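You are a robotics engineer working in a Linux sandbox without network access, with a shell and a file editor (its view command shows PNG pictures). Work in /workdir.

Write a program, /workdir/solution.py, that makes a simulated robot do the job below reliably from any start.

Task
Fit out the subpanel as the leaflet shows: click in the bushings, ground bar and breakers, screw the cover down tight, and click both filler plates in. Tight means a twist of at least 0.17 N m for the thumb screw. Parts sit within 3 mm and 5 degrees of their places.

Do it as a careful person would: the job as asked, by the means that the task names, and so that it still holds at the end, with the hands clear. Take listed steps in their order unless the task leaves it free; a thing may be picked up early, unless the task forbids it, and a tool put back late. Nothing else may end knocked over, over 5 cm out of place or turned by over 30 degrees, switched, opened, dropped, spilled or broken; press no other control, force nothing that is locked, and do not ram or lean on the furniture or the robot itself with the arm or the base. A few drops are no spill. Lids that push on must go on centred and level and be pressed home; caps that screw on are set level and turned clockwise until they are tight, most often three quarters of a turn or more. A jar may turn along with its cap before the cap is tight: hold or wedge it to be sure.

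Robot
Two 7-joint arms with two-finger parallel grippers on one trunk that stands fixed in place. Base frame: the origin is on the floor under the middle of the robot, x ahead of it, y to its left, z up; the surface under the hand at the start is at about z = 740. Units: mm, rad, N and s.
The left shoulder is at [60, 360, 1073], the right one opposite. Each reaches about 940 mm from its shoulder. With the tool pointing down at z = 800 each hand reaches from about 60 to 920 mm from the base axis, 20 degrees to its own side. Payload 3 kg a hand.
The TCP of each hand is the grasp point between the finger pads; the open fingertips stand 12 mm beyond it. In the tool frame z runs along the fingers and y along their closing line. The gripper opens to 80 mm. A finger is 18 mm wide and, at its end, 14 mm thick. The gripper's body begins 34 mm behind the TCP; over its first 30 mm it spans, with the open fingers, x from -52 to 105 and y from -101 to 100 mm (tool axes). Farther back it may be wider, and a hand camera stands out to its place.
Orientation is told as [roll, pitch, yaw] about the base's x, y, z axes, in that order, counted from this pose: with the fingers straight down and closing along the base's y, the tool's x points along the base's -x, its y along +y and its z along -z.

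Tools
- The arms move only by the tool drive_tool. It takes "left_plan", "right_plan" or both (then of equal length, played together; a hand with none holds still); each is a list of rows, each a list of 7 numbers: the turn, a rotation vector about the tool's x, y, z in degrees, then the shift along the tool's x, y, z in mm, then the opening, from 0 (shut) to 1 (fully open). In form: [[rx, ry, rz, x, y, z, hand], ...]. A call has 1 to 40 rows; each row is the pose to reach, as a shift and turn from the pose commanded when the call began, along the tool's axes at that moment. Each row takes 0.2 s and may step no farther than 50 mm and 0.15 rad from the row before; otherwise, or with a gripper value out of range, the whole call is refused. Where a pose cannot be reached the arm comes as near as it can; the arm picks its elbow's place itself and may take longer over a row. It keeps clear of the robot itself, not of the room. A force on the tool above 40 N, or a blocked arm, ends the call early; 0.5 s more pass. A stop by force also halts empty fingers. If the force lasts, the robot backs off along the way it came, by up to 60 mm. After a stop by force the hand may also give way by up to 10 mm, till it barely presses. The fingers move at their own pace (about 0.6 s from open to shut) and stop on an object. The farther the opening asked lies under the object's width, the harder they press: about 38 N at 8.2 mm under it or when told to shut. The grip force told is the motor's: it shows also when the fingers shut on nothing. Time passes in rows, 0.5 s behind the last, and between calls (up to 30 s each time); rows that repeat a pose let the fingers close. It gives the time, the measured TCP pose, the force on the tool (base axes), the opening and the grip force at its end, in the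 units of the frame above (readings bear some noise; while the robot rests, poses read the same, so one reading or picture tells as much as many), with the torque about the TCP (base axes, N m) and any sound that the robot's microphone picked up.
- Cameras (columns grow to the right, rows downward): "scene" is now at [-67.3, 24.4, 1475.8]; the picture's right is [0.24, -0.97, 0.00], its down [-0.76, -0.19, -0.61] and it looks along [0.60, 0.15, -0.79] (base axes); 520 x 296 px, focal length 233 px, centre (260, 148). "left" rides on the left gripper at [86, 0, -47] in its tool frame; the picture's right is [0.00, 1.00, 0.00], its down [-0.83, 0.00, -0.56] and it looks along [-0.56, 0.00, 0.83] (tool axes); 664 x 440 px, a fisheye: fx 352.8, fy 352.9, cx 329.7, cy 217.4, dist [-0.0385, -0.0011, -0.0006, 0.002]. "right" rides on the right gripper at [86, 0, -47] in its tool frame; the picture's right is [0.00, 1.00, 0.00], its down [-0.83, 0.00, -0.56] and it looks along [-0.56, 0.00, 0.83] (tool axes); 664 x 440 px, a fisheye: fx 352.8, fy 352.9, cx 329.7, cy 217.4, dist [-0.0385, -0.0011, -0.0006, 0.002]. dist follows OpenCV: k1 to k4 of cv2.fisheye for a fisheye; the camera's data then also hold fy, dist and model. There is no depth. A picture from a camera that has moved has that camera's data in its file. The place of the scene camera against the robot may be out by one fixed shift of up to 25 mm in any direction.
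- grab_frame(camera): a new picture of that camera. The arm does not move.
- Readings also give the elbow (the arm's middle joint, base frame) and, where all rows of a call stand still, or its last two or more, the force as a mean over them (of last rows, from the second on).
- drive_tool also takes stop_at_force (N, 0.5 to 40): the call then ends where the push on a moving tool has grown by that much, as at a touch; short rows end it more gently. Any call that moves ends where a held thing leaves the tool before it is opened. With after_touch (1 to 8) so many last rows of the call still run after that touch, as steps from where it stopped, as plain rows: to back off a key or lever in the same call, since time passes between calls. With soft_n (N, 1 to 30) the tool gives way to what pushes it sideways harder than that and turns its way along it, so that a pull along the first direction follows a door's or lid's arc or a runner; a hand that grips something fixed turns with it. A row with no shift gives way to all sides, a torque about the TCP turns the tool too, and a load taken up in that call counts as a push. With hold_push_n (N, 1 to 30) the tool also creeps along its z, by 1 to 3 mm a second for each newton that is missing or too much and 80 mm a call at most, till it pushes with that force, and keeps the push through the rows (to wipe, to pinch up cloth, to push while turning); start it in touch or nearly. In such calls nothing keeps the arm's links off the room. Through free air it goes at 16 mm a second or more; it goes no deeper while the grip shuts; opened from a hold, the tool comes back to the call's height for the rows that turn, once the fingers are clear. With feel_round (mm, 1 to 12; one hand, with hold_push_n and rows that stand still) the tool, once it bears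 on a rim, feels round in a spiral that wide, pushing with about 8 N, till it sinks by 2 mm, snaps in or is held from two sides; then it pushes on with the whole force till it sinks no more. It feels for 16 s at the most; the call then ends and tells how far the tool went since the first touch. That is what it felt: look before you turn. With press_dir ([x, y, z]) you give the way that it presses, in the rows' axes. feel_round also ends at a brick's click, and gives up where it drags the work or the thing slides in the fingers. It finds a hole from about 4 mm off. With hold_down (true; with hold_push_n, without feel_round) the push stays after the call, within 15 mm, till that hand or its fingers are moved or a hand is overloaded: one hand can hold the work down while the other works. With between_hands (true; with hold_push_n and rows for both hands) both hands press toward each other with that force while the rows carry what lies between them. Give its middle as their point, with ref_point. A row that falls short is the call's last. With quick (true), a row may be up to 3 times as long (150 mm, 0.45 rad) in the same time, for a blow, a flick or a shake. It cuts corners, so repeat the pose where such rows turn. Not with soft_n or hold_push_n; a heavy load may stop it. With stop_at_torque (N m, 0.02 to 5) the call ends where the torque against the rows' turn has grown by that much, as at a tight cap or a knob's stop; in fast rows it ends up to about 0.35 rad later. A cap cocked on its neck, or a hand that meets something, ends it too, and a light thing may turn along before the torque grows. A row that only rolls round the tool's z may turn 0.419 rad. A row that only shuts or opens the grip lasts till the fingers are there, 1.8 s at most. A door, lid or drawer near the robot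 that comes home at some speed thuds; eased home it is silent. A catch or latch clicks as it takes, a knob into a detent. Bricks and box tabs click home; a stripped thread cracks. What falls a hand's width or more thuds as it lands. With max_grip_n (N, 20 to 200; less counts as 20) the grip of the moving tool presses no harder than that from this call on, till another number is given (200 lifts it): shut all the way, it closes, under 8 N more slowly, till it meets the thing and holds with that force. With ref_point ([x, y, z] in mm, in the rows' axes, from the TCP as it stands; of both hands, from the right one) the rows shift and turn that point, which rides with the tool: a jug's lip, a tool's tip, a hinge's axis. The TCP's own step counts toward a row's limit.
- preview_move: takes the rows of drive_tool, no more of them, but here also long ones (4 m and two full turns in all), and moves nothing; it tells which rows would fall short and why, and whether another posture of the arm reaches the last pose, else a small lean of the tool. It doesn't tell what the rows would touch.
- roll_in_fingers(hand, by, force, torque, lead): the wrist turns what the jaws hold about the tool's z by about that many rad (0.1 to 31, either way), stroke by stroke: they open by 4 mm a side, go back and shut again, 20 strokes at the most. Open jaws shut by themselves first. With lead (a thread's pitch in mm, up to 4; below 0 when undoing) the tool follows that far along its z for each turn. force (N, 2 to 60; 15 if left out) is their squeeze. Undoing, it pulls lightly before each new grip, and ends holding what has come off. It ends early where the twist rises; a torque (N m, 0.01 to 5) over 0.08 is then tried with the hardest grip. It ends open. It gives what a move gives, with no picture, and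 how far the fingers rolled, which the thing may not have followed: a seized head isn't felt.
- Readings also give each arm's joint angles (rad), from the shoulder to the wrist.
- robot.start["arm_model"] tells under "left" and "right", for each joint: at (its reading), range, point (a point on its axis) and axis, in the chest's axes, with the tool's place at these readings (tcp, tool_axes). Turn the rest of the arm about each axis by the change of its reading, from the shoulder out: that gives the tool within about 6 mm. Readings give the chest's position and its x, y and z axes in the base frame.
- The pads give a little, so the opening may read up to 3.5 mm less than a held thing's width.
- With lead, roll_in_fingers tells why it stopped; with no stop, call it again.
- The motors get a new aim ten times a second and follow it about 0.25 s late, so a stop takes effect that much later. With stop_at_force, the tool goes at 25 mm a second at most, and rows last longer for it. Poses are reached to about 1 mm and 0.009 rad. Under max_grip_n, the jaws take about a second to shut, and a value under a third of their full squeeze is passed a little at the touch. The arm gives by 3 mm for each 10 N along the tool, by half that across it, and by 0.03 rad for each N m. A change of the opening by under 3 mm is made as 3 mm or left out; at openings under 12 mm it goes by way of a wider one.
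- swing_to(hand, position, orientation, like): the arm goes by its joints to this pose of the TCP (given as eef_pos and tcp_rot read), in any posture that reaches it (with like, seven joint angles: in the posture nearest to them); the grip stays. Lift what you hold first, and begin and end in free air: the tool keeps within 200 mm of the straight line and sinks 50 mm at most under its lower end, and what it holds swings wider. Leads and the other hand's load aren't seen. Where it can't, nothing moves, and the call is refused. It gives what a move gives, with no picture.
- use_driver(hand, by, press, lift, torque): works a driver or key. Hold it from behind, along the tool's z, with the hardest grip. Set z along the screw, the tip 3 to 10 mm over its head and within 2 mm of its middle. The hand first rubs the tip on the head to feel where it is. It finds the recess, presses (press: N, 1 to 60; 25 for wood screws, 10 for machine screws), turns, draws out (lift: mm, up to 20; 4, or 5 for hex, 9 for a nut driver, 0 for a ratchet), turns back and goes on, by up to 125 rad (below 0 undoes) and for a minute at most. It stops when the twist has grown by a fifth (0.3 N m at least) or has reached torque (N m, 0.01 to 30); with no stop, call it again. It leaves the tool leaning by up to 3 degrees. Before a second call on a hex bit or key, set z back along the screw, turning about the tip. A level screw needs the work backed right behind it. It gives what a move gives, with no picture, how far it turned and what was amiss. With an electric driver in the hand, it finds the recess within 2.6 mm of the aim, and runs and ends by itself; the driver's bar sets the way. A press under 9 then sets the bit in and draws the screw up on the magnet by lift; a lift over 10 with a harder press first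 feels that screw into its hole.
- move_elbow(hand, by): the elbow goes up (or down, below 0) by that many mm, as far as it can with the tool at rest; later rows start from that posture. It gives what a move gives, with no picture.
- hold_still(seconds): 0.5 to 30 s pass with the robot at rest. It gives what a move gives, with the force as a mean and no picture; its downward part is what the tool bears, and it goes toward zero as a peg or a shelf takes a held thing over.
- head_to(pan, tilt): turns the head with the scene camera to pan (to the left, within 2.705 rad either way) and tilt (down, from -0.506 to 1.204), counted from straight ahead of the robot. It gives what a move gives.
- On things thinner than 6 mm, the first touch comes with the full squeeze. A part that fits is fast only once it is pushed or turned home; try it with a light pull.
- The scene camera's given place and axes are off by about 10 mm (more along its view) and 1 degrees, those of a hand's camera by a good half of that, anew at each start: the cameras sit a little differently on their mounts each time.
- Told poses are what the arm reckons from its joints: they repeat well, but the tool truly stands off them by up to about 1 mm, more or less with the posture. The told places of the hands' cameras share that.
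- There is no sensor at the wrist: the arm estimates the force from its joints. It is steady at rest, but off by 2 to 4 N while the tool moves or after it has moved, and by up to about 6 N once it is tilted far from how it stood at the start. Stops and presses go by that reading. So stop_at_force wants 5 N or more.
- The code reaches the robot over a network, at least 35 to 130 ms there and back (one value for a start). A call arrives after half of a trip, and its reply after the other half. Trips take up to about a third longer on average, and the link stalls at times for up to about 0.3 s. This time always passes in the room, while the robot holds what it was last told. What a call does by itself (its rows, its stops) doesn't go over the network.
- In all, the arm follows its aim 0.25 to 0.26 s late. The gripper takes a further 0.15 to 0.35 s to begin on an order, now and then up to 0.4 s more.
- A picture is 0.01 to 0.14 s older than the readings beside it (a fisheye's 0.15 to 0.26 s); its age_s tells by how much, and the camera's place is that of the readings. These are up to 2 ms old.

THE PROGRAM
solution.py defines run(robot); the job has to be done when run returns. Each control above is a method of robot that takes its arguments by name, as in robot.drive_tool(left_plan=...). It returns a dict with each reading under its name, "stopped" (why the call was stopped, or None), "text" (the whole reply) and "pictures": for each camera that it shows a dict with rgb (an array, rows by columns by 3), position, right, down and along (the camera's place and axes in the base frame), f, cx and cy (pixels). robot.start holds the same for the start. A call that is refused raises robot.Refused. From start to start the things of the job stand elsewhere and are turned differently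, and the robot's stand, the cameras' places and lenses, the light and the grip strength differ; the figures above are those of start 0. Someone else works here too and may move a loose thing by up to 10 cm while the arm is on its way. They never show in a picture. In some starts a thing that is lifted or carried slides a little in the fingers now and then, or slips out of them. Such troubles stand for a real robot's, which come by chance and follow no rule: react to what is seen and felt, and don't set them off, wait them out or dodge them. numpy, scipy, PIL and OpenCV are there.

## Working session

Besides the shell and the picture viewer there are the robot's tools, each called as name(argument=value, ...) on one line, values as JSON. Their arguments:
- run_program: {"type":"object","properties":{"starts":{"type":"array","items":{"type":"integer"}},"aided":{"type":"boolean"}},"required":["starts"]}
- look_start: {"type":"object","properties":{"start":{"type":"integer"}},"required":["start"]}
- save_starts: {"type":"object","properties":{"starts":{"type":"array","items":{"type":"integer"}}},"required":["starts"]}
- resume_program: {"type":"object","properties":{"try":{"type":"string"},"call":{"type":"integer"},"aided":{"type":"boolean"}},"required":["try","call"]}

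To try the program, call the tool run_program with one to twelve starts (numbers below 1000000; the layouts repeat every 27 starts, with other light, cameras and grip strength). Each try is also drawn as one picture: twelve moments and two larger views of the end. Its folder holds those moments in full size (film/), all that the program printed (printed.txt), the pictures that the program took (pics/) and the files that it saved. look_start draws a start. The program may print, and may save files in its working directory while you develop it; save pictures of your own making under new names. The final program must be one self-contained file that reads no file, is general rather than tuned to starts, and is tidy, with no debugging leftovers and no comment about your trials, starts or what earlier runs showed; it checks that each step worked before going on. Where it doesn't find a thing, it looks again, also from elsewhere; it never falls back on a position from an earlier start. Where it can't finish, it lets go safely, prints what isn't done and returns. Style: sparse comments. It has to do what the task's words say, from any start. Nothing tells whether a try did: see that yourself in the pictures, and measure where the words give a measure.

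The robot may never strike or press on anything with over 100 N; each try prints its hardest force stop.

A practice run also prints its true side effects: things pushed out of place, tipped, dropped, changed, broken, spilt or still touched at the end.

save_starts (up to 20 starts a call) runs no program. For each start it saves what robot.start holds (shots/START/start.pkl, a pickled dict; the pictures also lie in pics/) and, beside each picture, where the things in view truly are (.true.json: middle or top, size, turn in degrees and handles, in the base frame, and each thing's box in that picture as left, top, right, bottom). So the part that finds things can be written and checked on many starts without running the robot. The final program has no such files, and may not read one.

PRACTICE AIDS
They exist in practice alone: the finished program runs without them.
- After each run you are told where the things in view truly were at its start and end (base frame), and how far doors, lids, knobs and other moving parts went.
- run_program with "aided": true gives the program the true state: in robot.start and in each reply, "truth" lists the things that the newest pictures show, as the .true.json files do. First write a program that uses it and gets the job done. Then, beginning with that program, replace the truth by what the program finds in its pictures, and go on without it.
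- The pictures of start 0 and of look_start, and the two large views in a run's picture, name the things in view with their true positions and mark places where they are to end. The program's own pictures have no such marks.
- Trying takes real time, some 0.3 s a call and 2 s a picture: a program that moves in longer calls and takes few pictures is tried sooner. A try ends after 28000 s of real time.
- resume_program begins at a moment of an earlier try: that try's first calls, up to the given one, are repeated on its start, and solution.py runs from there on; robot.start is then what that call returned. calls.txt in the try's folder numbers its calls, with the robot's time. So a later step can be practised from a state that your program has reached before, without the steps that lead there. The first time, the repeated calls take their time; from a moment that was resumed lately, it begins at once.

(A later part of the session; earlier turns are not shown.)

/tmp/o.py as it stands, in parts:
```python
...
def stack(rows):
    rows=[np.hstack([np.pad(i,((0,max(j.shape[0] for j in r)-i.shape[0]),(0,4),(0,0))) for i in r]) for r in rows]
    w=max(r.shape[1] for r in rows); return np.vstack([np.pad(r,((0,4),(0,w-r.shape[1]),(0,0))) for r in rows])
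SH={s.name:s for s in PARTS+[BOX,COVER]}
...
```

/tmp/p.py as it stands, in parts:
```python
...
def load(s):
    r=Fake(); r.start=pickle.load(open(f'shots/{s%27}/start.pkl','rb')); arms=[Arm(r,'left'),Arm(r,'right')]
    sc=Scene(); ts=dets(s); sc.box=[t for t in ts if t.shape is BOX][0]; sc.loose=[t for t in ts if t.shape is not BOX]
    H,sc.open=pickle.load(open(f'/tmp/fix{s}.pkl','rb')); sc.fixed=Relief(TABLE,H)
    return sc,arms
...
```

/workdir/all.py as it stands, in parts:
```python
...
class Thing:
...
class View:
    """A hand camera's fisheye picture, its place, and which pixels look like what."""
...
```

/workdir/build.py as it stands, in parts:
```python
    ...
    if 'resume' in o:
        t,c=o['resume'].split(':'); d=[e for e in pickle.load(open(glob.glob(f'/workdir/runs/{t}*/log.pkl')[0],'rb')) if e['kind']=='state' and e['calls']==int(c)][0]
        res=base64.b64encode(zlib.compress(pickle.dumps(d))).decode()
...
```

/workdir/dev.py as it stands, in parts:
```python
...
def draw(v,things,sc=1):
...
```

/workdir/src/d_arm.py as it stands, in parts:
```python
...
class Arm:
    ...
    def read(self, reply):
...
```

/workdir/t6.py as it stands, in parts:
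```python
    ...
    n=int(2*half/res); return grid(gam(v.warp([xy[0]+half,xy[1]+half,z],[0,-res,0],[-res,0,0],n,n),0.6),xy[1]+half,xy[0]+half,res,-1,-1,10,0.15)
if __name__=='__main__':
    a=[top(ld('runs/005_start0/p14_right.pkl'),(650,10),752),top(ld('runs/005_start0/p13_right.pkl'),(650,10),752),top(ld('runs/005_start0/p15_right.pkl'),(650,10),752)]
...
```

run_program(starts=[37,43], aided=true)

```text
start 37: the program ran to its end; ended at 511 s after 325 calls; force stops 1, the hardest at 40 N; side effects: none; picture: runs/022_start37/film.png
truly, at the start (base frame, mm): panel cover middle [582.0, 415.0, 759.0], turned 104.0 degrees; cable bushing middle [854.0, -310.0, 751.0], turned 148.0 degrees; cable bushing middle [861.0, -369.0, 751.0], turned -151.0 degrees; cable bushing middle [685.0, -368.0, 751.0], turned 2.0 degrees; ground bar middle [779.0, 279.0, 745.0], turned 88.0 degrees; fifty amp breaker middle [521.0, -202.0, 759.0], turned -155.0 degrees; thirty amp breaker middle [335.0, -229.0, 759.0], turned 68.0 degrees; twenty amp breaker middle [714.0, -490.0, 749.0], turned -126.0 degrees; ground fault breaker middle [444.0, -513.0, 749.0], turned -168.0 degrees; fifteen amp breaker middle [358.0, -376.0, 749.0], turned 102.0 degrees; twenty amp breaker middle [733.0, 19.0, 749.0], turned 32.0 degrees; ground fault breaker middle [334.0, -105.0, 749.0], turned -13.0 degrees; fifteen amp breaker middle [646.0, -255.0, 749.0], turned -154.0 degrees; thumb screw middle [689.0, -170.0, 755.0], turned -108.0 degrees; thumb screw middle [743.0, -209.0, 755.0], turned 76.0 degrees; thumb screw middle [499.0, -403.0, 755.0], turned 85.0 degrees
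truly, at the end (base frame, mm): panel cover middle [582.0, 415.0, 759.0], turned 104.0 degrees; cable bushing middle [661.0, 0.0, 756.0], turned 148.0 degrees; cable bushing middle [661.0, 60.0, 756.0], turned -156.0 degrees; cable bushing middle [661.0, 120.0, 756.0], turned 143.0 degrees; cable bushing middle [661.0, -60.0, 756.0], turned 71.0 degrees; ground bar middle [515.0, 30.0, 759.0], turned 90.0 degrees; fifty amp breaker middle [521.0, -202.0, 759.0], turned -155.0 degrees; thirty amp breaker middle [335.0, -229.0, 759.0], turned 68.0 degrees; twenty amp breaker middle [714.0, -490.0, 749.0], turned -126.0 degrees; ground fault breaker middle [444.0, -513.0, 749.0], turned -168.0 degrees; fifteen amp breaker middle [358.0, -376.0, 749.0], turned 102.0 degrees; twenty amp breaker middle [733.0, 19.0, 749.0], turned 32.0 degrees; ground fault breaker middle [334.0, -105.0, 749.0], turned -13.0 degrees; fifteen amp breaker middle [646.0, -255.0, 749.0], turned -154.0 degrees; thumb screw middle [689.0, -170.0, 755.0], turned -108.0 degrees; thumb screw middle [499.0, -403.0, 755.0], turned 85.0 degrees
68 wall=257 bushing
  pick bushing right [ 861. -369.  770.] tilt 0 w 27.4 
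   [171|37] pick 0.75 [-0.2 -0.6  0. ] [ 0.   0.  -0.3] truth-est [ 0.7  0.6 -0.5] tilt 0
   [178|38] load 0.48 [0.2 0.  0. ] [ 0.  -0.1 -0. ] truth-est [ 1.   0.6 -0.7] tilt 0
  install  right [660.  60. 775.] tilt 0 w 27.4 hole 2
   [181|39] box 0.81 [ 0.3 -0.7  0. ] [0. 0. 0.]
   [190|39] feel 1.5 [-0.1  0.9  1.1] [ 0.3 -0.  -0.1]
      [191] drive_tool heard: snap
   [191|39] press True [-29.9  70.9  34.5]
== call 196 t=309 wall=291 bushing
  pick bushing right [710. -76. 761.] tilt 14 w 27.4 
   [200|40] pick 0.8 [-0.4 -0.3  0. ] [ 0.   0.  -0.2] truth-est [ 0.5  0.2 -0.5] tilt 0
   [207|41] load 0.62 [ 0.3 -0.   0.1] [ 0.  -0.3 -0. ] truth-est [ 0.7  0.  -0.5] tilt 0
  put_down  right [402.  10. 761.] tilt 15 w 27.4 
== call 214 t=337 wall=316 bushing
  pick bushing right [400.  10. 770.] tilt 0 w 27.4 
   [218|42] pick 0.97 [0.8 0.8 0. ] [-0.  -0.  -0.2] truth-est [ 0.6  1.  -0.5] tilt 0
   [225|43] load 0.0 [-0.  0.  0.] [-0. -0.  0.] truth-est [ 0.6  1.1 -0.9] tilt 0
  install  right [660. 120. 774.] tilt 0 w 27.4 hole 1
   [228|44] box 0.81 [ 0.2 -0.9  0. ] [ 0.  0. -0.]
   [233|44] feel 1.0 [-0.1  0.5  0.8] [0.2 0.  0.1]
   [234|44] press False [-90.1  70.4  34.8]
   [242|44] touch 0.3 [-90.2  70.1  39.8]
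      [243] drive_tool heard: snap
   [243|44] press True [-90.8  70.3  38.7]
== call 246 t=383 wall=356 ground bar
  pick ground bar left [781. 303. 755.] tilt 0 w 16 
   [253|45] pick 0.57 [-0.2  0.   0.9] [ 0.  -0.1 -0. ] truth-est [-1.7  0.6  0. ] tilt 90
   [260|46] load 0.53 [-1. -0.  2.] [ 0. -3.  0.] truth-est [-0.2 -1.6  3.4] tilt 90
  pass_over  right [460.  28. 976.] tilt 38 w 10 
   [271|47] pass 0 [0. 0. 0.] [0. 0. 0.] truth-est [ 0.4 -0.  -0.4] tilt 38
   [280|48] load 0.0 [ 0.  0. -0.] [-0.  0.  0.] truth-est [-0.4  0.1  0.2] tilt 38
  put_down  right [370.  40. 755.] tilt 0 w 10 
== call 287 t=456 wall=426 ground bar
  pick ground bar right [340.  70. 760.] tilt 0 w 10 
   [291|49] pick 0.94 [-1.1  0.3  0. ] [ 0.   0.  -0.1] truth-est [0.5 1.  0. ] tilt 0
   [298|50] load 0.96 [-0.3  0.  -2. ] [ 0.  -0.2 -0. ] truth-est [ 0.3  0.6 -1.6] tilt 1
  install  right [518.  30. 771.] tilt 12 w 10 its clips
   [301|51] box 0.64 [-0.2 -0.5  0. ] [0.  0.  0.4]
   [309|51] feel 2.55 [-0.1  0.3  2.9] [ 0.3  0.1 -0.2]
      [321] drive_tool heard: snap
   [321|51] touch -0.2 [  0.  -73.5  38.8]
   [322|51] press True [  0.  -72.7  38.8]
END call 325 t 510.7 wall 470

start 43: the program ran to its end; ended at 565 s after 355 calls; force stops 1, the hardest at 40 N; side effects: none; picture: runs/022_start43/film.png
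truly, at the start (base frame, mm): panel cover middle [597.0, 442.0, 759.0], turned 73.0 degrees; cable bushing middle [700.0, -367.0, 751.0], turned -21.0 degrees; cable bushing middle [770.0, -246.0, 751.0], turned -53.0 degrees; cable bushing middle [799.0, -96.0, 751.0], turned 42.0 degrees; cable bushing middle [748.0, -308.0, 751.0], turned -20.0 degrees; ground bar middle [722.0, 163.0, 745.0], turned -112.0 degrees; fifty amp breaker middle [421.0, -457.0, 759.0], turned 83.0 degrees; thirty amp breaker middle [535.0, -195.0, 773.0], turned -93.0 degrees; twenty amp breaker middle [641.0, -220.0, 749.0], turned -161.0 degrees; ground fault breaker middle [433.0, -117.0, 749.0], turned 140.0 degrees; fifteen amp breaker middle [737.0, -474.0, 749.0], turned -115.0 degrees; twenty amp breaker middle [893.0, -269.0, 749.0], turned -168.0 degrees; ground fault breaker middle [367.0, -332.0, 749.0], turned 179.0 degrees; fifteen amp breaker middle [309.0, -122.0, 749.0], turned -146.0 degrees; thumb screw middle [560.0, -421.0, 755.0], turned -139.0 degrees; thumb screw middle [620.0, -348.0, 755.0], turned 10.0 degrees
truly, at the end (base frame, mm): panel cover middle [597.0, 442.0, 759.0], turned 73.0 degrees; cable bushing middle [661.0, -60.0, 756.0], turned -63.0 degrees; cable bushing middle [661.0, 60.0, 756.0], turned -68.0 degrees; cable bushing middle [661.0, 120.0, 756.0], turned 19.0 degrees; cable bushing middle [661.0, 0.0, 756.0], turned -96.0 degrees; ground bar middle [515.0, 30.0, 759.0], turned -90.0 degrees; fifty amp breaker middle [421.0, -457.0, 759.0], turned 83.0 degrees; thirty amp breaker middle [535.0, -195.0, 773.0], turned -93.0 degrees; twenty amp breaker middle [641.0, -220.0, 749.0], turned -161.0 degrees; ground fault breaker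 middle [433.0, -117.0, 749.0], turned 140.0 degrees; fifteen amp breaker middle [737.0, -474.0, 749.0], turned -115.0 degrees; twenty amp breaker middle [893.0, -269.0, 749.0], turned -168.0 degrees; ground fault breaker middle [367.0, -332.0, 749.0], turned 179.0 degrees; fifteen amp breaker middle [309.0, -122.0, 749.0], turned -146.0 degrees; thumb screw middle [560.0, -421.0, 755.0], turned -139.0 degrees; thumb screw middle [620.0, -348.0, 755.0], turned 10.0 degrees
heard: snap
   [192|39] press True [-30.3  69.1  33. ]
== call 197 t=316 wall=305 bushing
  pick bushing right [799. -96. 770.] tilt 0 w 27.4 
   [201|40] pick 0.94 [-0.9  0.1  0. ] [0.  0.  0.6] truth-est [ 0.8  0.3 -0.5] tilt 0
   [208|41] load 0.0 [-0.  0. -0.] [-0.  0. -0.] truth-est [ 0.3 -0.2  0.6] tilt 0
  install  right [661. 120. 774.] tilt 0 w 27.4 hole 1
   [211|42] box 0.88 [ 0.4 -0.9  0. ] [0.  0.  0.1]
   [220|42] feel 0.8 [-0.3  0.3  0.6] [-0.2  0.3 -0. ]
      [221] drive_tool heard: snap
   [221|42] press True [-90.1  70.1  34.3]
      [224] drive_tool stopped in row 4 (right hand): the force on the tool passed its limit at 40 N (the readings are from after the stop); the commanded pose is now the measured one
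== call 226 t=354 wall=338 ground bar
  pick ground bar left [737. 202. 756.] tilt 14 w 16 
   [233|43] pick 0.68 [-0.6  0.   0.8] [ 0.  -0.2 -0. ] truth-est [ 0.9 -0.7  0. ] tilt 90
   [240|44] load 0.0 [ 0. -0.  0.] [0. 0. 0.] truth-est [-0.3 -0.7  0. ] tilt 90
  pass_over  right [477.   5. 981.] tilt 47 w 10 
   [251|45] pass 0 [0. 0. 0.] [0. 0. 0.] truth-est [ 0.7 -0.4  0.9] tilt 47
      [257] drive_tool heard: thud
      [257] drive_tool stopped in row 3 (right hand): the held thing left the tool; the commanded pose is now the measured one
the ground bar slipped out of the right hand
== call 274 t=431 wall=414 ground bar
  pick ground bar right [352.  82. 755.] tilt 0 w 16 
   [278|51] pick 0.55 [-0.1 -0.  -0.6] [ 0.  -1.6 -0. ] truth-est [-0.5 -0.5  0. ] tilt 90
   [285|52] load 0.68 [ 2.1 -0.  -3.6] [-0.   4.4 -0. ] truth-est [-2.4  0.3 -5.4] tilt 90
  pass_over  left [512.  24. 976.] tilt 45 w 10 
   [296|53] pass 0 [0. 0. 0.] [0. 0. 0.] truth-est [ 0.7 -0.2  0.6] tilt 45
   [306|54] load 0.0 [ 0. -0. -0.] [-0. -0.  0.] truth-est [ 0.5  0.1 -0.2] tilt 45
  put_down  left [333.  19. 756.] tilt 0 w 10 
   refused swing_to it found no way there; nothing moved
== call 315 t=500 wall=476 ground bar
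  pick ground bar right [370.  40. 760.] tilt 0 w 10 
   [322|55] pick 0.93 [-2.4 -0.4  0. ] [-0.   0.   0.1] truth-est [0.9 0.6 0. ] tilt 0
   [329|56] load 0.8 [-1.   0.   0.1] [-0.  -0.1 -0. ] truth-est [ 2.   0.8 -0.1] tilt 1
  install  right [518.  30. 770.] tilt 12 w 10 its clips
   [332|57] box 0.8 [ 0.3 -0.6  0. ] [0.  0.  0.1]
   [339|57] feel 3.83 [-0.8  0.6  4.2] [0.3 0.1 0.1]
   [351|57] touch 1.2 [  0.7 -73.   40.2]
      [352] drive_tool heard: snap
   [352|57] press True [  0.4 -72.5  39.1]
END call 355 t 565.2 wall 526
```

```bash
cd /workdir; head -32 runs/022_start37/printed.txt; head -40 runs/022_start43/printed.txt; sed -n '220,226p;250,259p' runs/022_start43/calls.txt; ls runs/022_start43 runs/022_start43/pics | head -20
```

```text
   refused swing_to it found no way there; nothing moved
   refused swing_to it found no way there; nothing moved
   refused swing_to it found no way there; nothing moved
   refused swing_to it found no way there; nothing moved
== call 104 t=152 wall=169 bushing
  pick bushing right [ 685. -368.  770.] tilt 0 w 27.4 
   [108|31] pick 1.0 [-0.3  0.3  0. ] [ 0.   0.  -0.5] truth-est [ 0.6 -0.2 -0.5] tilt 0
   [115|32] load 0.85 [ 0.  -0.   0.3] [-0.   0.3 -0. ] truth-est [ 0.6 -0.3  0.7] tilt 0
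  install  right [661. -60. 774.] tilt 0 w 27.4 hole 4
   [118|33] box 0.89 [-0.4 -0.9  0. ] [0. 0. 0.]
   [127|33] feel 0.5 [0.5 0.2 0.4] [-0.2 -0.2  0. ]
      [128] drive_tool stopped in row 7 (right hand): the force on the tool passed its limit at 40 N (the readings are from after the stop); the commanded pose is now the measured one
   [128|33] press False [89.7 71.  33.9]
   [136|33] touch 0.4 [90.1 70.3 39.9]
      [137] drive_tool heard: snap
   [137|33] press True [90.3 70.2 38.6]
== call 140 t=232 wall=226 bushing
  pick bushing right [ 854. -310.  770.] tilt 0 w 27.4 
   [144|34] pick 0.64 [-0.6 -0.6  0. ] [ 0.   0.  -0.5] truth-est [ 0.3  0.3 -0.5] tilt 0
   [151|35] load 0.64 [ 0.3 -0.  -0.4] [ 0.  -1.1  0. ] truth-est [ 0.5  0.7 -0.6] tilt 0
  install  right [661.  -0. 774.] tilt 0 w 27.4 hole 3
   [154|36] box 0.83 [-0.2 -0.8  0. ] [0. 0. 0.]
   [161|36] feel 0.7 [-0.3  0.6  0.8] [0.1 0.4 0. ]
      [162] drive_tool heard: snap
   [162|36] press True [29.9 70.2 33.9]
== call 167 t=268 wall=257 bushing
  pick bushing right [ 861. -369.  770.] tilt 0 w 27.4 
   [171|37] pick 0.75 [-0.2 -0.6  0. ] [ 0.   0.  -0.3] truth-est [ 0.7  0.6 -0.5] tilt 0
   [178|38] load 0.48 [0.2 0.  0. ] [ 0.  -0.1 -0. ] truth-est [ 1.   0.6 -0.7] tilt 0
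  install  right [660.  60. 775.] tilt 0 w 27.4 hole 2
   [181|39] box 0.81 [ 0.3 -0.7  0. ] [0. 0. 0.]
   [190|39] feel 1.5 [-0.1  0.9  1.1] [ 0.3 -0.  -0.1]
   refused swing_to it found no way there; nothing moved
   refused swing_to it found no way there; nothing moved
   refused swing_to it found no way there; nothing moved
   refused swing_to it found no way there; nothing moved
== call 104 t=155 wall=173 bushing
  pick bushing right [ 700. -367.  770.] tilt 0 w 27.4 
   [108|31] pick 1.0 [0.1 0.1 0. ] [0.  0.  0.1] truth-est [-0.  -0.2 -0.5] tilt 0
   [115|32] load 0.9 [-0.8 -0.   0.1] [0.  0.3 0. ] truth-est [-0.2 -0.1 -0. ] tilt 0
  install  right [661. -60. 774.] tilt 0 w 27.4 hole 4
   [118|33] box 0.95 [-0.2 -0.7  0. ] [0.  0.  0.1]
   [127|33] feel 2.2 [ 0.3 -0.8  2.2] [0.  0.  0.5]
   [128|33] press False [89.4 70.6 35. ]
   [136|33] touch 0.7 [89.8 70.8 40.2]
      [137] drive_tool heard: snap
   [137|33] press True [89.6 71.  39.3]
== call 140 t=236 wall=232 bushing
  pick bushing right [ 748. -309.  770.] tilt 0 w 27.4 
   [144|34] pick 1.0 [-0.2 -0.2  0. ] [ 0.   0.  -0.2] truth-est [ 0.3  0.8 -0.5] tilt 0
   [151|35] load 0.87 [-1.5  0.   0.2] [ 0.   0.6 -0. ] truth-est [-0.1 -0.6 -0.1] tilt 0
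  install  right [661.  -0. 774.] tilt 0 w 27.4 hole 3
   [154|36] box 0.91 [ 0.3 -0.9  0. ] [0.  0.  0.1]
   [162|36] feel 0.8 [-0.5  0.2  1. ] [-0.2 -0.1 -0.2]
      [163] drive_tool heard: snap
   [163|36] press True [29.8 69.7 33.6]
== call 168 t=276 wall=265 bushing
  pick bushing right [ 770. -246.  770.] tilt 0 w 27.4 
   [172|37] pick 0.89 [-0.4  0.1  0. ] [ 0.   0.  -0.2] truth-est [ 0.8  0.3 -0.5] tilt 0
   [179|38] load 0.93 [-1.1 -0.   0.4] [-0.   0.8 -0. ] truth-est [-0.9 -0.4  0.5] tilt 0
  install  right [660.  60. 773.] tilt 0 w 27.4 hole 2
   [182|39] box 0.9 [ 0.4 -0.7  0. ] [0.  0.  0.1]
   [191|39] feel 0.4 [-0.8  0.3  0.6] [-0.2  0.2 -0.2]
      [192] drive_tool heard: snap
   [192|39] press True [-30.3  69.1  33. ]
== call 197 t=316 wall=305 bushing
  pick bushing right [799. -96. 770.] tilt 0 w 27.4 
   [201|40] pick 0.94 [-0.9  0.1  0. ] [0.  0.  0.6] truth-est [ 0.8  0.3 -0.5] tilt 0
   [208|41] load 0.0 [-0.  0. -0.] [-0.  0. -0.] truth-est [ 0.3 -0.2  0.6] tilt 0
  install  right [661. 120. 774.] tilt 0 w 27.4 hole 1
   [211|42] box 0.88 [ 0.4 -0.9  0. ] [0.  0.  0.1]
   [220|42] feel 0.8 [-0.3  0.3  0.6] [-0.2  0.3 -0. ]
220 351.1 s drive_tool
221 352.7 s drive_tool
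222 354.1 s drive_tool
223 366.0 s swing_to
224 368.1 s swing_to
225 369.9 s swing_to
226 371.6 s swing_to
250 403.4 s drive_tool
251 404.8 s drive_tool
252 405.8 s drive_tool
253 406.9 s drive_tool
254 408.9 s swing_to
255 410.9 s swing_to
256 413.0 s swing_to
257 414.1 s hold_still
258 414.2 s grab_frame
259 416.8 s swing_to
runs/022_start43:
calls.txt
film
film.png
log.pkl
pics
printed.txt
solution.py

runs/022_start43/pics:
000_left.json
000_left.png
000_right.json
000_right.png
000_scene.json
000_scene.png
005_left.json
005_left.png
008_left.json
008_left.png
```

View /workdir/runs/022_start43/film.png

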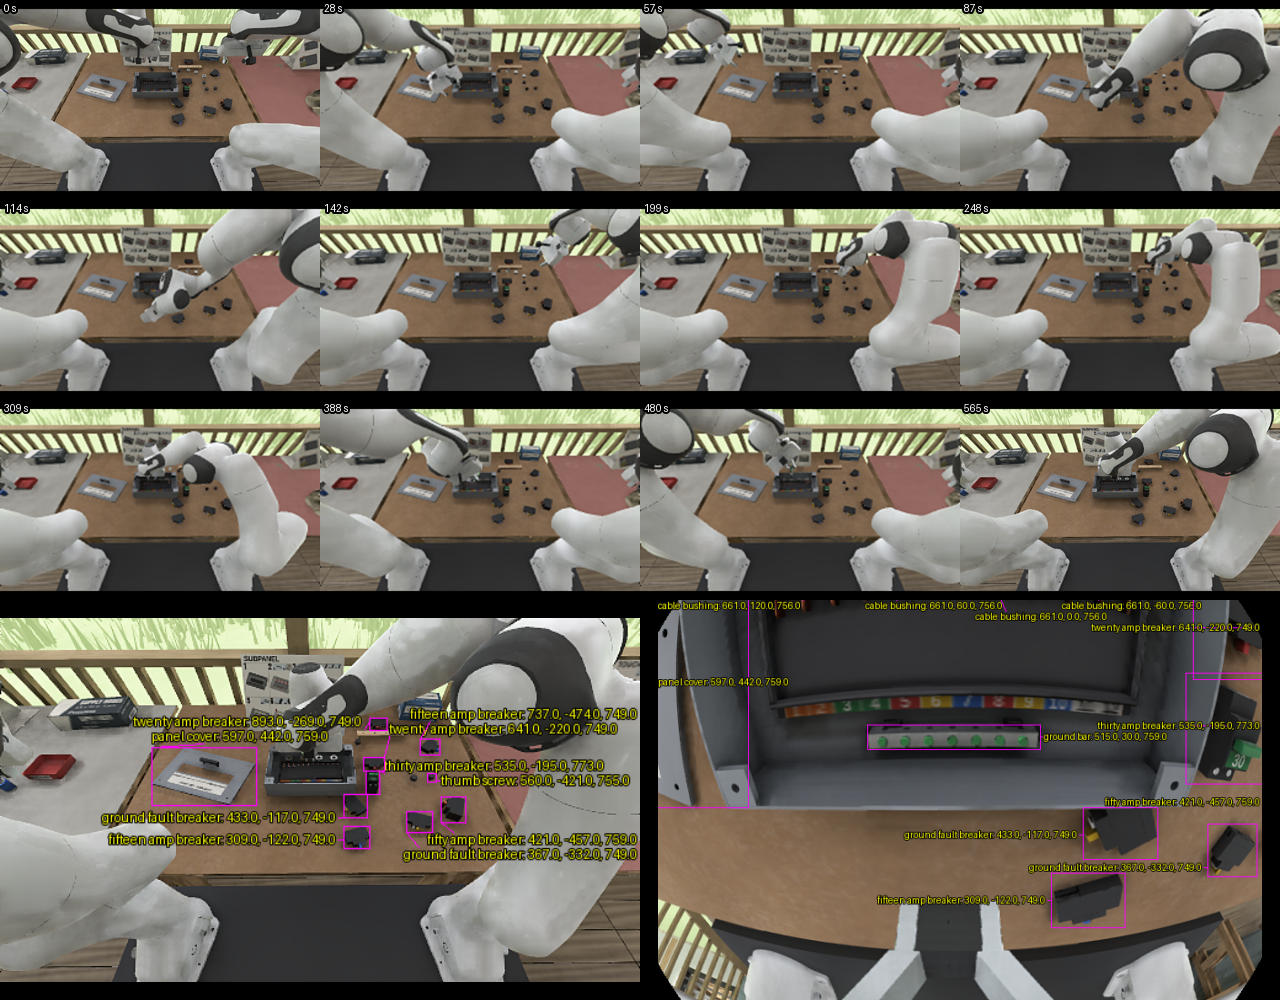

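```bash
cd /workdir; export OMP_NUM_THREADS=1 OPENBLAS_NUM_THREADS=1; cat > lg.py <<'E'
exec(open('/tmp/o.py').read())
def log(t): return pickle.load(open(glob.glob(f'/workdir/runs/{t}*/log.pkl')[0],'rb'))
def view(L,n):
    e=[e for e in L if e['kind']=='view' and e['n']==n][0]; T=e['told']
    return View(dict(rgb=cv2.imdecode(e['png'],1),right=T[:3,0],down=T[:3,1],along=T[:3,2],position=T[:3,3],f=e['focal'][0],fy=e['focal'][1],cx=e['centre'][0],cy=e['centre'][1],dist=e['dist']),e['tool'],e['gap'],e['mount'])
def fits(L,n): return [e for e in L if e['kind']=='fit' and e['n']==n]
def mk(p): return Thing(SH[p[0]],p[1],p[2],p[3])
if __name__=='__main__' and len(sys.argv)>2 and sys.argv[0].endswith('lg.py'):
    L=log(sys.argv[1]); ims=[]
    for n in map(int,sys.argv[2:]):
        v=view(L,n); im=draw(v,[Thing(SH[e['shape']],e['T']) for e in fits(L,n)]); cv2.putText(im,str(n),(5,20),0,0.6,(0,255,255),2); ims.append(im)
    cv2.imwrite('/tmp/a.png',stack([ims[k:k+2] for k in range(0,len(ims),2)]))
E
python lg.py 022_start43 33 42 57 45 52 41
```

```text
(no output)
```

View /tmp/a.png

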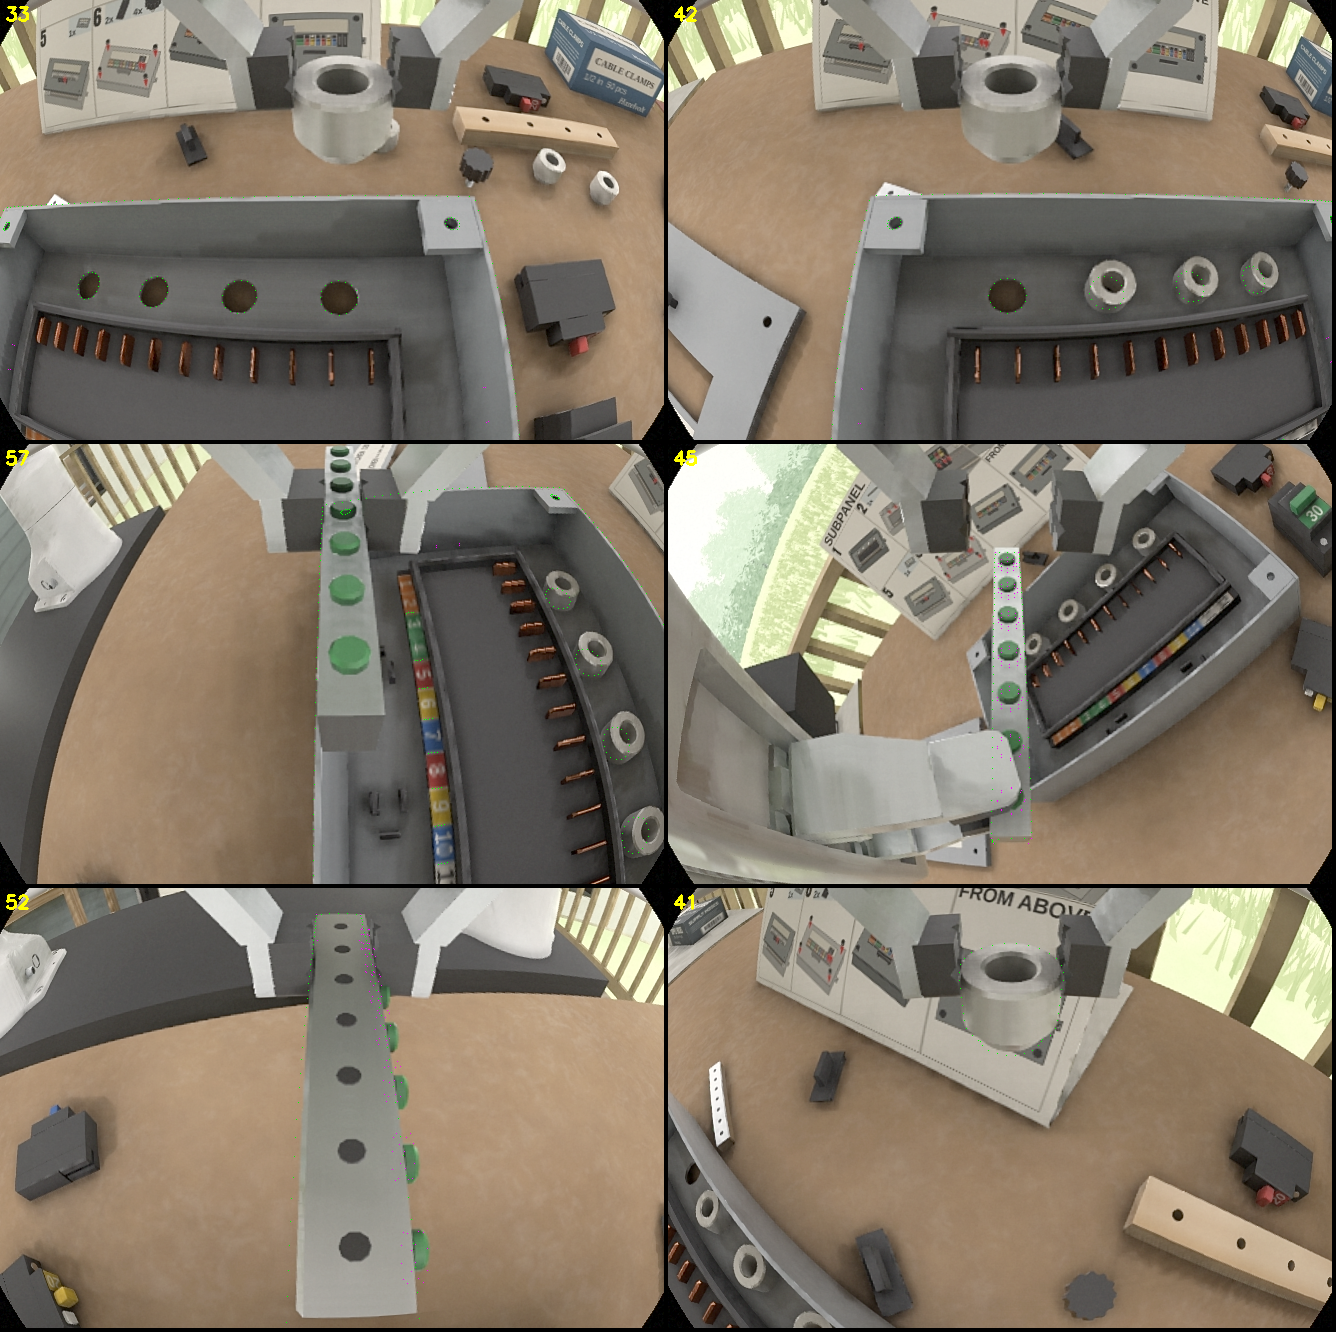

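```bash
cd /workdir; ls; wc -l src/*.py hooks.py build.py; cat build.py hooks.py
```

```text
all.py
box0.pkl
build.py
cal0.pkl
cal0r.pkl
dev.py
exp.py
hooks.py
lg.py
mv.py
old
pics
runs
shots
show.py
show2.py
solution.py
src
start0
t6.py
t9.py
tr.py
v
xlib.py
   159 src/a_core.py
   200 src/b_models.py
   479 src/c_vision.py
    96 src/d_arm.py
   158 src/e_scene.py
   472 src/f_plan.py
   397 src/g_job.py
    73 hooks.py
    11 build.py
  2045 total
"""build.py [steps=N] [until=shape] [skip=a,b] [resume=try:call] | final"""
import sys,glob,pickle,zlib,base64
src=''.join(open(f).read() for f in sorted(glob.glob('/workdir/src/*.py')))
o=dict(a.split('=') for a in sys.argv[1:] if '=' in a)
if 'final' not in sys.argv:
    res=None
    if 'resume' in o:
        t,c=o['resume'].split(':'); d=[e for e in pickle.load(open(glob.glob(f'/workdir/runs/{t}*/log.pkl')[0],'rb')) if e['kind']=='state' and e['calls']==int(c)][0]
        res=base64.b64encode(zlib.compress(pickle.dumps(d))).decode()
    src+=open('/workdir/hooks.py').read()+f"\nSTEPS={o.get('steps',999)}; UNTIL={o.get('until')!r}; SKIP={o.get('skip','').split(',')!r}; RESUME={res!r}\n"
open('/workdir/solution.py','w').write(src); compile(src,'s','exec'); print(len(src.splitlines()),'lines')


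# ---- development hooks
import pickle, time, traceback, zlib, base64, os
np.set_printoptions(precision=1, suppress=True, linewidth=170)
LOG = []; STATE = {'calls': 0, 'pics': 0, 'truth': [], 'time': 0}
class Proxy:
    def __init__(self, robot): self._r = robot; self.start = robot.start; self.Refused = robot.Refused
    def __getattr__(self, name):
        def call(**k):
            STATE['calls'] += 1
            try: r = getattr(self._r, name)(**k)
            except self._r.Refused as e:
                print('   refused', name, str(e)[:200]); raise
            STATE['time'] = r.get('time', STATE['time'])
            if name == 'grab_frame': STATE['truth'] = r.get('truth') or []
            for l in r['text'].splitlines():
                if 'heard' in l or 'out of reach' in l or 'stopped' in l and 'as much as was asked' not in l: print(f'      [{STATE["calls"]}] {name}', l[:170])
            return r
        return call
_look = Arm.look
def look(self):
    v = _look(self); STATE['pics'] += 1; STATE['view'] = v
    LOG.append(dict(kind='view', n=STATE['pics'], call=STATE['calls'], side=self.side, told=v.told.copy(), tool=v.tool, gap=v.gap, mount=self.mount, focal=v.focal, centre=v.centre, dist=v.dist, png=cv2.imencode('.png', v.rgb)[1]))
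    return v
Arm.look = look
def pack(t): return (t.shape.name, t.T.copy(), t.colour, t.share)
def note(self, tag, thing, T, value, E):
    txt = f'   [{STATE["calls"]}|{STATE["pics"]}] {tag} {value if not isinstance(value, float) else round(value, 2)} '
    txt += f'{E[:3, 3]} {rotvec(E) / DEG}' if tag not in ('press', 'touch', 'roll', 'twist') else f'{apply(inv(self.scene.box.T), E[:3, 3])}'
    if T is not None:
        LOG.append(dict(kind='fit', tag=tag, n=STATE['pics'], shape=thing.shape.name, T=T, before=thing.T.copy(), E=E, things=[pack(t) for t in self.scene.things if t is not thing]))
        if STATE['truth'] and tag != 'box':
            m = apply(T, thing.shape.middle); u = min(STATE['truth'], key=lambda u: np.linalg.norm(u['centre'] - m)); txt += f' truth-est {u["centre"] - m} tilt {u["tilt"]}'
    print(txt[:230])
Job.note = note
def dump(job):
    sc = job.scene; names = [[s.place + s.name for s in g] for g in job.groups]
    return dict(box=pack(sc.box), loose=[pack(t) for t in sc.loose], fitted=[pack(t) for t in sc.fitted], fixed=sc.fixed.heights.astype(np.float16), open=np.packbits(sc.open), groups=names,
                arms=[(a.mount, a.offset, a.opening) for a in job.arms], calls=STATE['calls'])
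def restore(job, d):
    SH = {s.name: s for s in PARTS + [BOX, COVER]}; mk = lambda p: Thing(SH[p[0]], p[1], p[2], p[3]); sc = job.scene
    sc.box, sc.loose, sc.fitted = mk(d['box']), [mk(p) for p in d['loose']], [mk(p) for p in d['fitted']]
    sc.fixed = Relief(TABLE, d['fixed']); sc.open = np.unpackbits(d['open'])[:sc.open.size].reshape(TABLE.shape) > 0
    keep = sum(d['groups'], []); job.groups = [g for g in ([s for s in g if s.place + s.name in keep] for g in job.groups) if g]
    for a, (m, o, g) in zip(job.arms, d['arms']): a.mount, a.offset, a.opening = m, o, g
    STATE['calls'] = d['calls']
class Done(BaseException): pass
_advance = Job.advance
def advance(self, group):
    LOG.append(dict(kind='state', **dump(self)))
    STATE['steps'] = STATE.get('steps', 0) + 1
    if STATE['steps'] > STEPS or group[0].shape.name == UNTIL: raise Done
    print(f'== call {STATE["calls"]} t={STATE["time"]:.0f} wall={time.time() - STATE["t0"]:.0f}', group[0].name)
    _advance(self, group)
Job.advance = advance
def wrap(name):
    f = getattr(Job, name)
    def g(self, *a, **k):
        st = [s for s in a if isinstance(s, Stop)][-1]
        print(f'  {name}', a[0].name if name == 'pick' else '', st.arm.side, st.T[:3, 3].round(), 'tilt', int(np.arccos(np.clip(-st.T[2, 2], -1, 1)) / DEG), 'w', st.width, st.seat.place if st.seat else '')
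        return f(self, *a, **k)
    setattr(Job, name, g)
for n in ('pick', 'put_down', 'pass_over', 'install'): wrap(n)
def run(robot):
    STATE['t0'] = time.time(); job = Job(Proxy(robot))
    if RESUME: restore(job, pickle.loads(zlib.decompress(base64.b64decode(RESUME))))
    if SKIP: job.groups = [g for g in job.groups if g[0].shape.name not in SKIP]
    try: job.run()
    except Done: pass
    except Exception: traceback.print_exc(file=__import__('sys').stdout)
    print('END call', STATE['calls'], 't', STATE['time'], 'wall', round(time.time() - STATE['t0']))
    pickle.dump(LOG, open('log.pkl', 'wb'))
```

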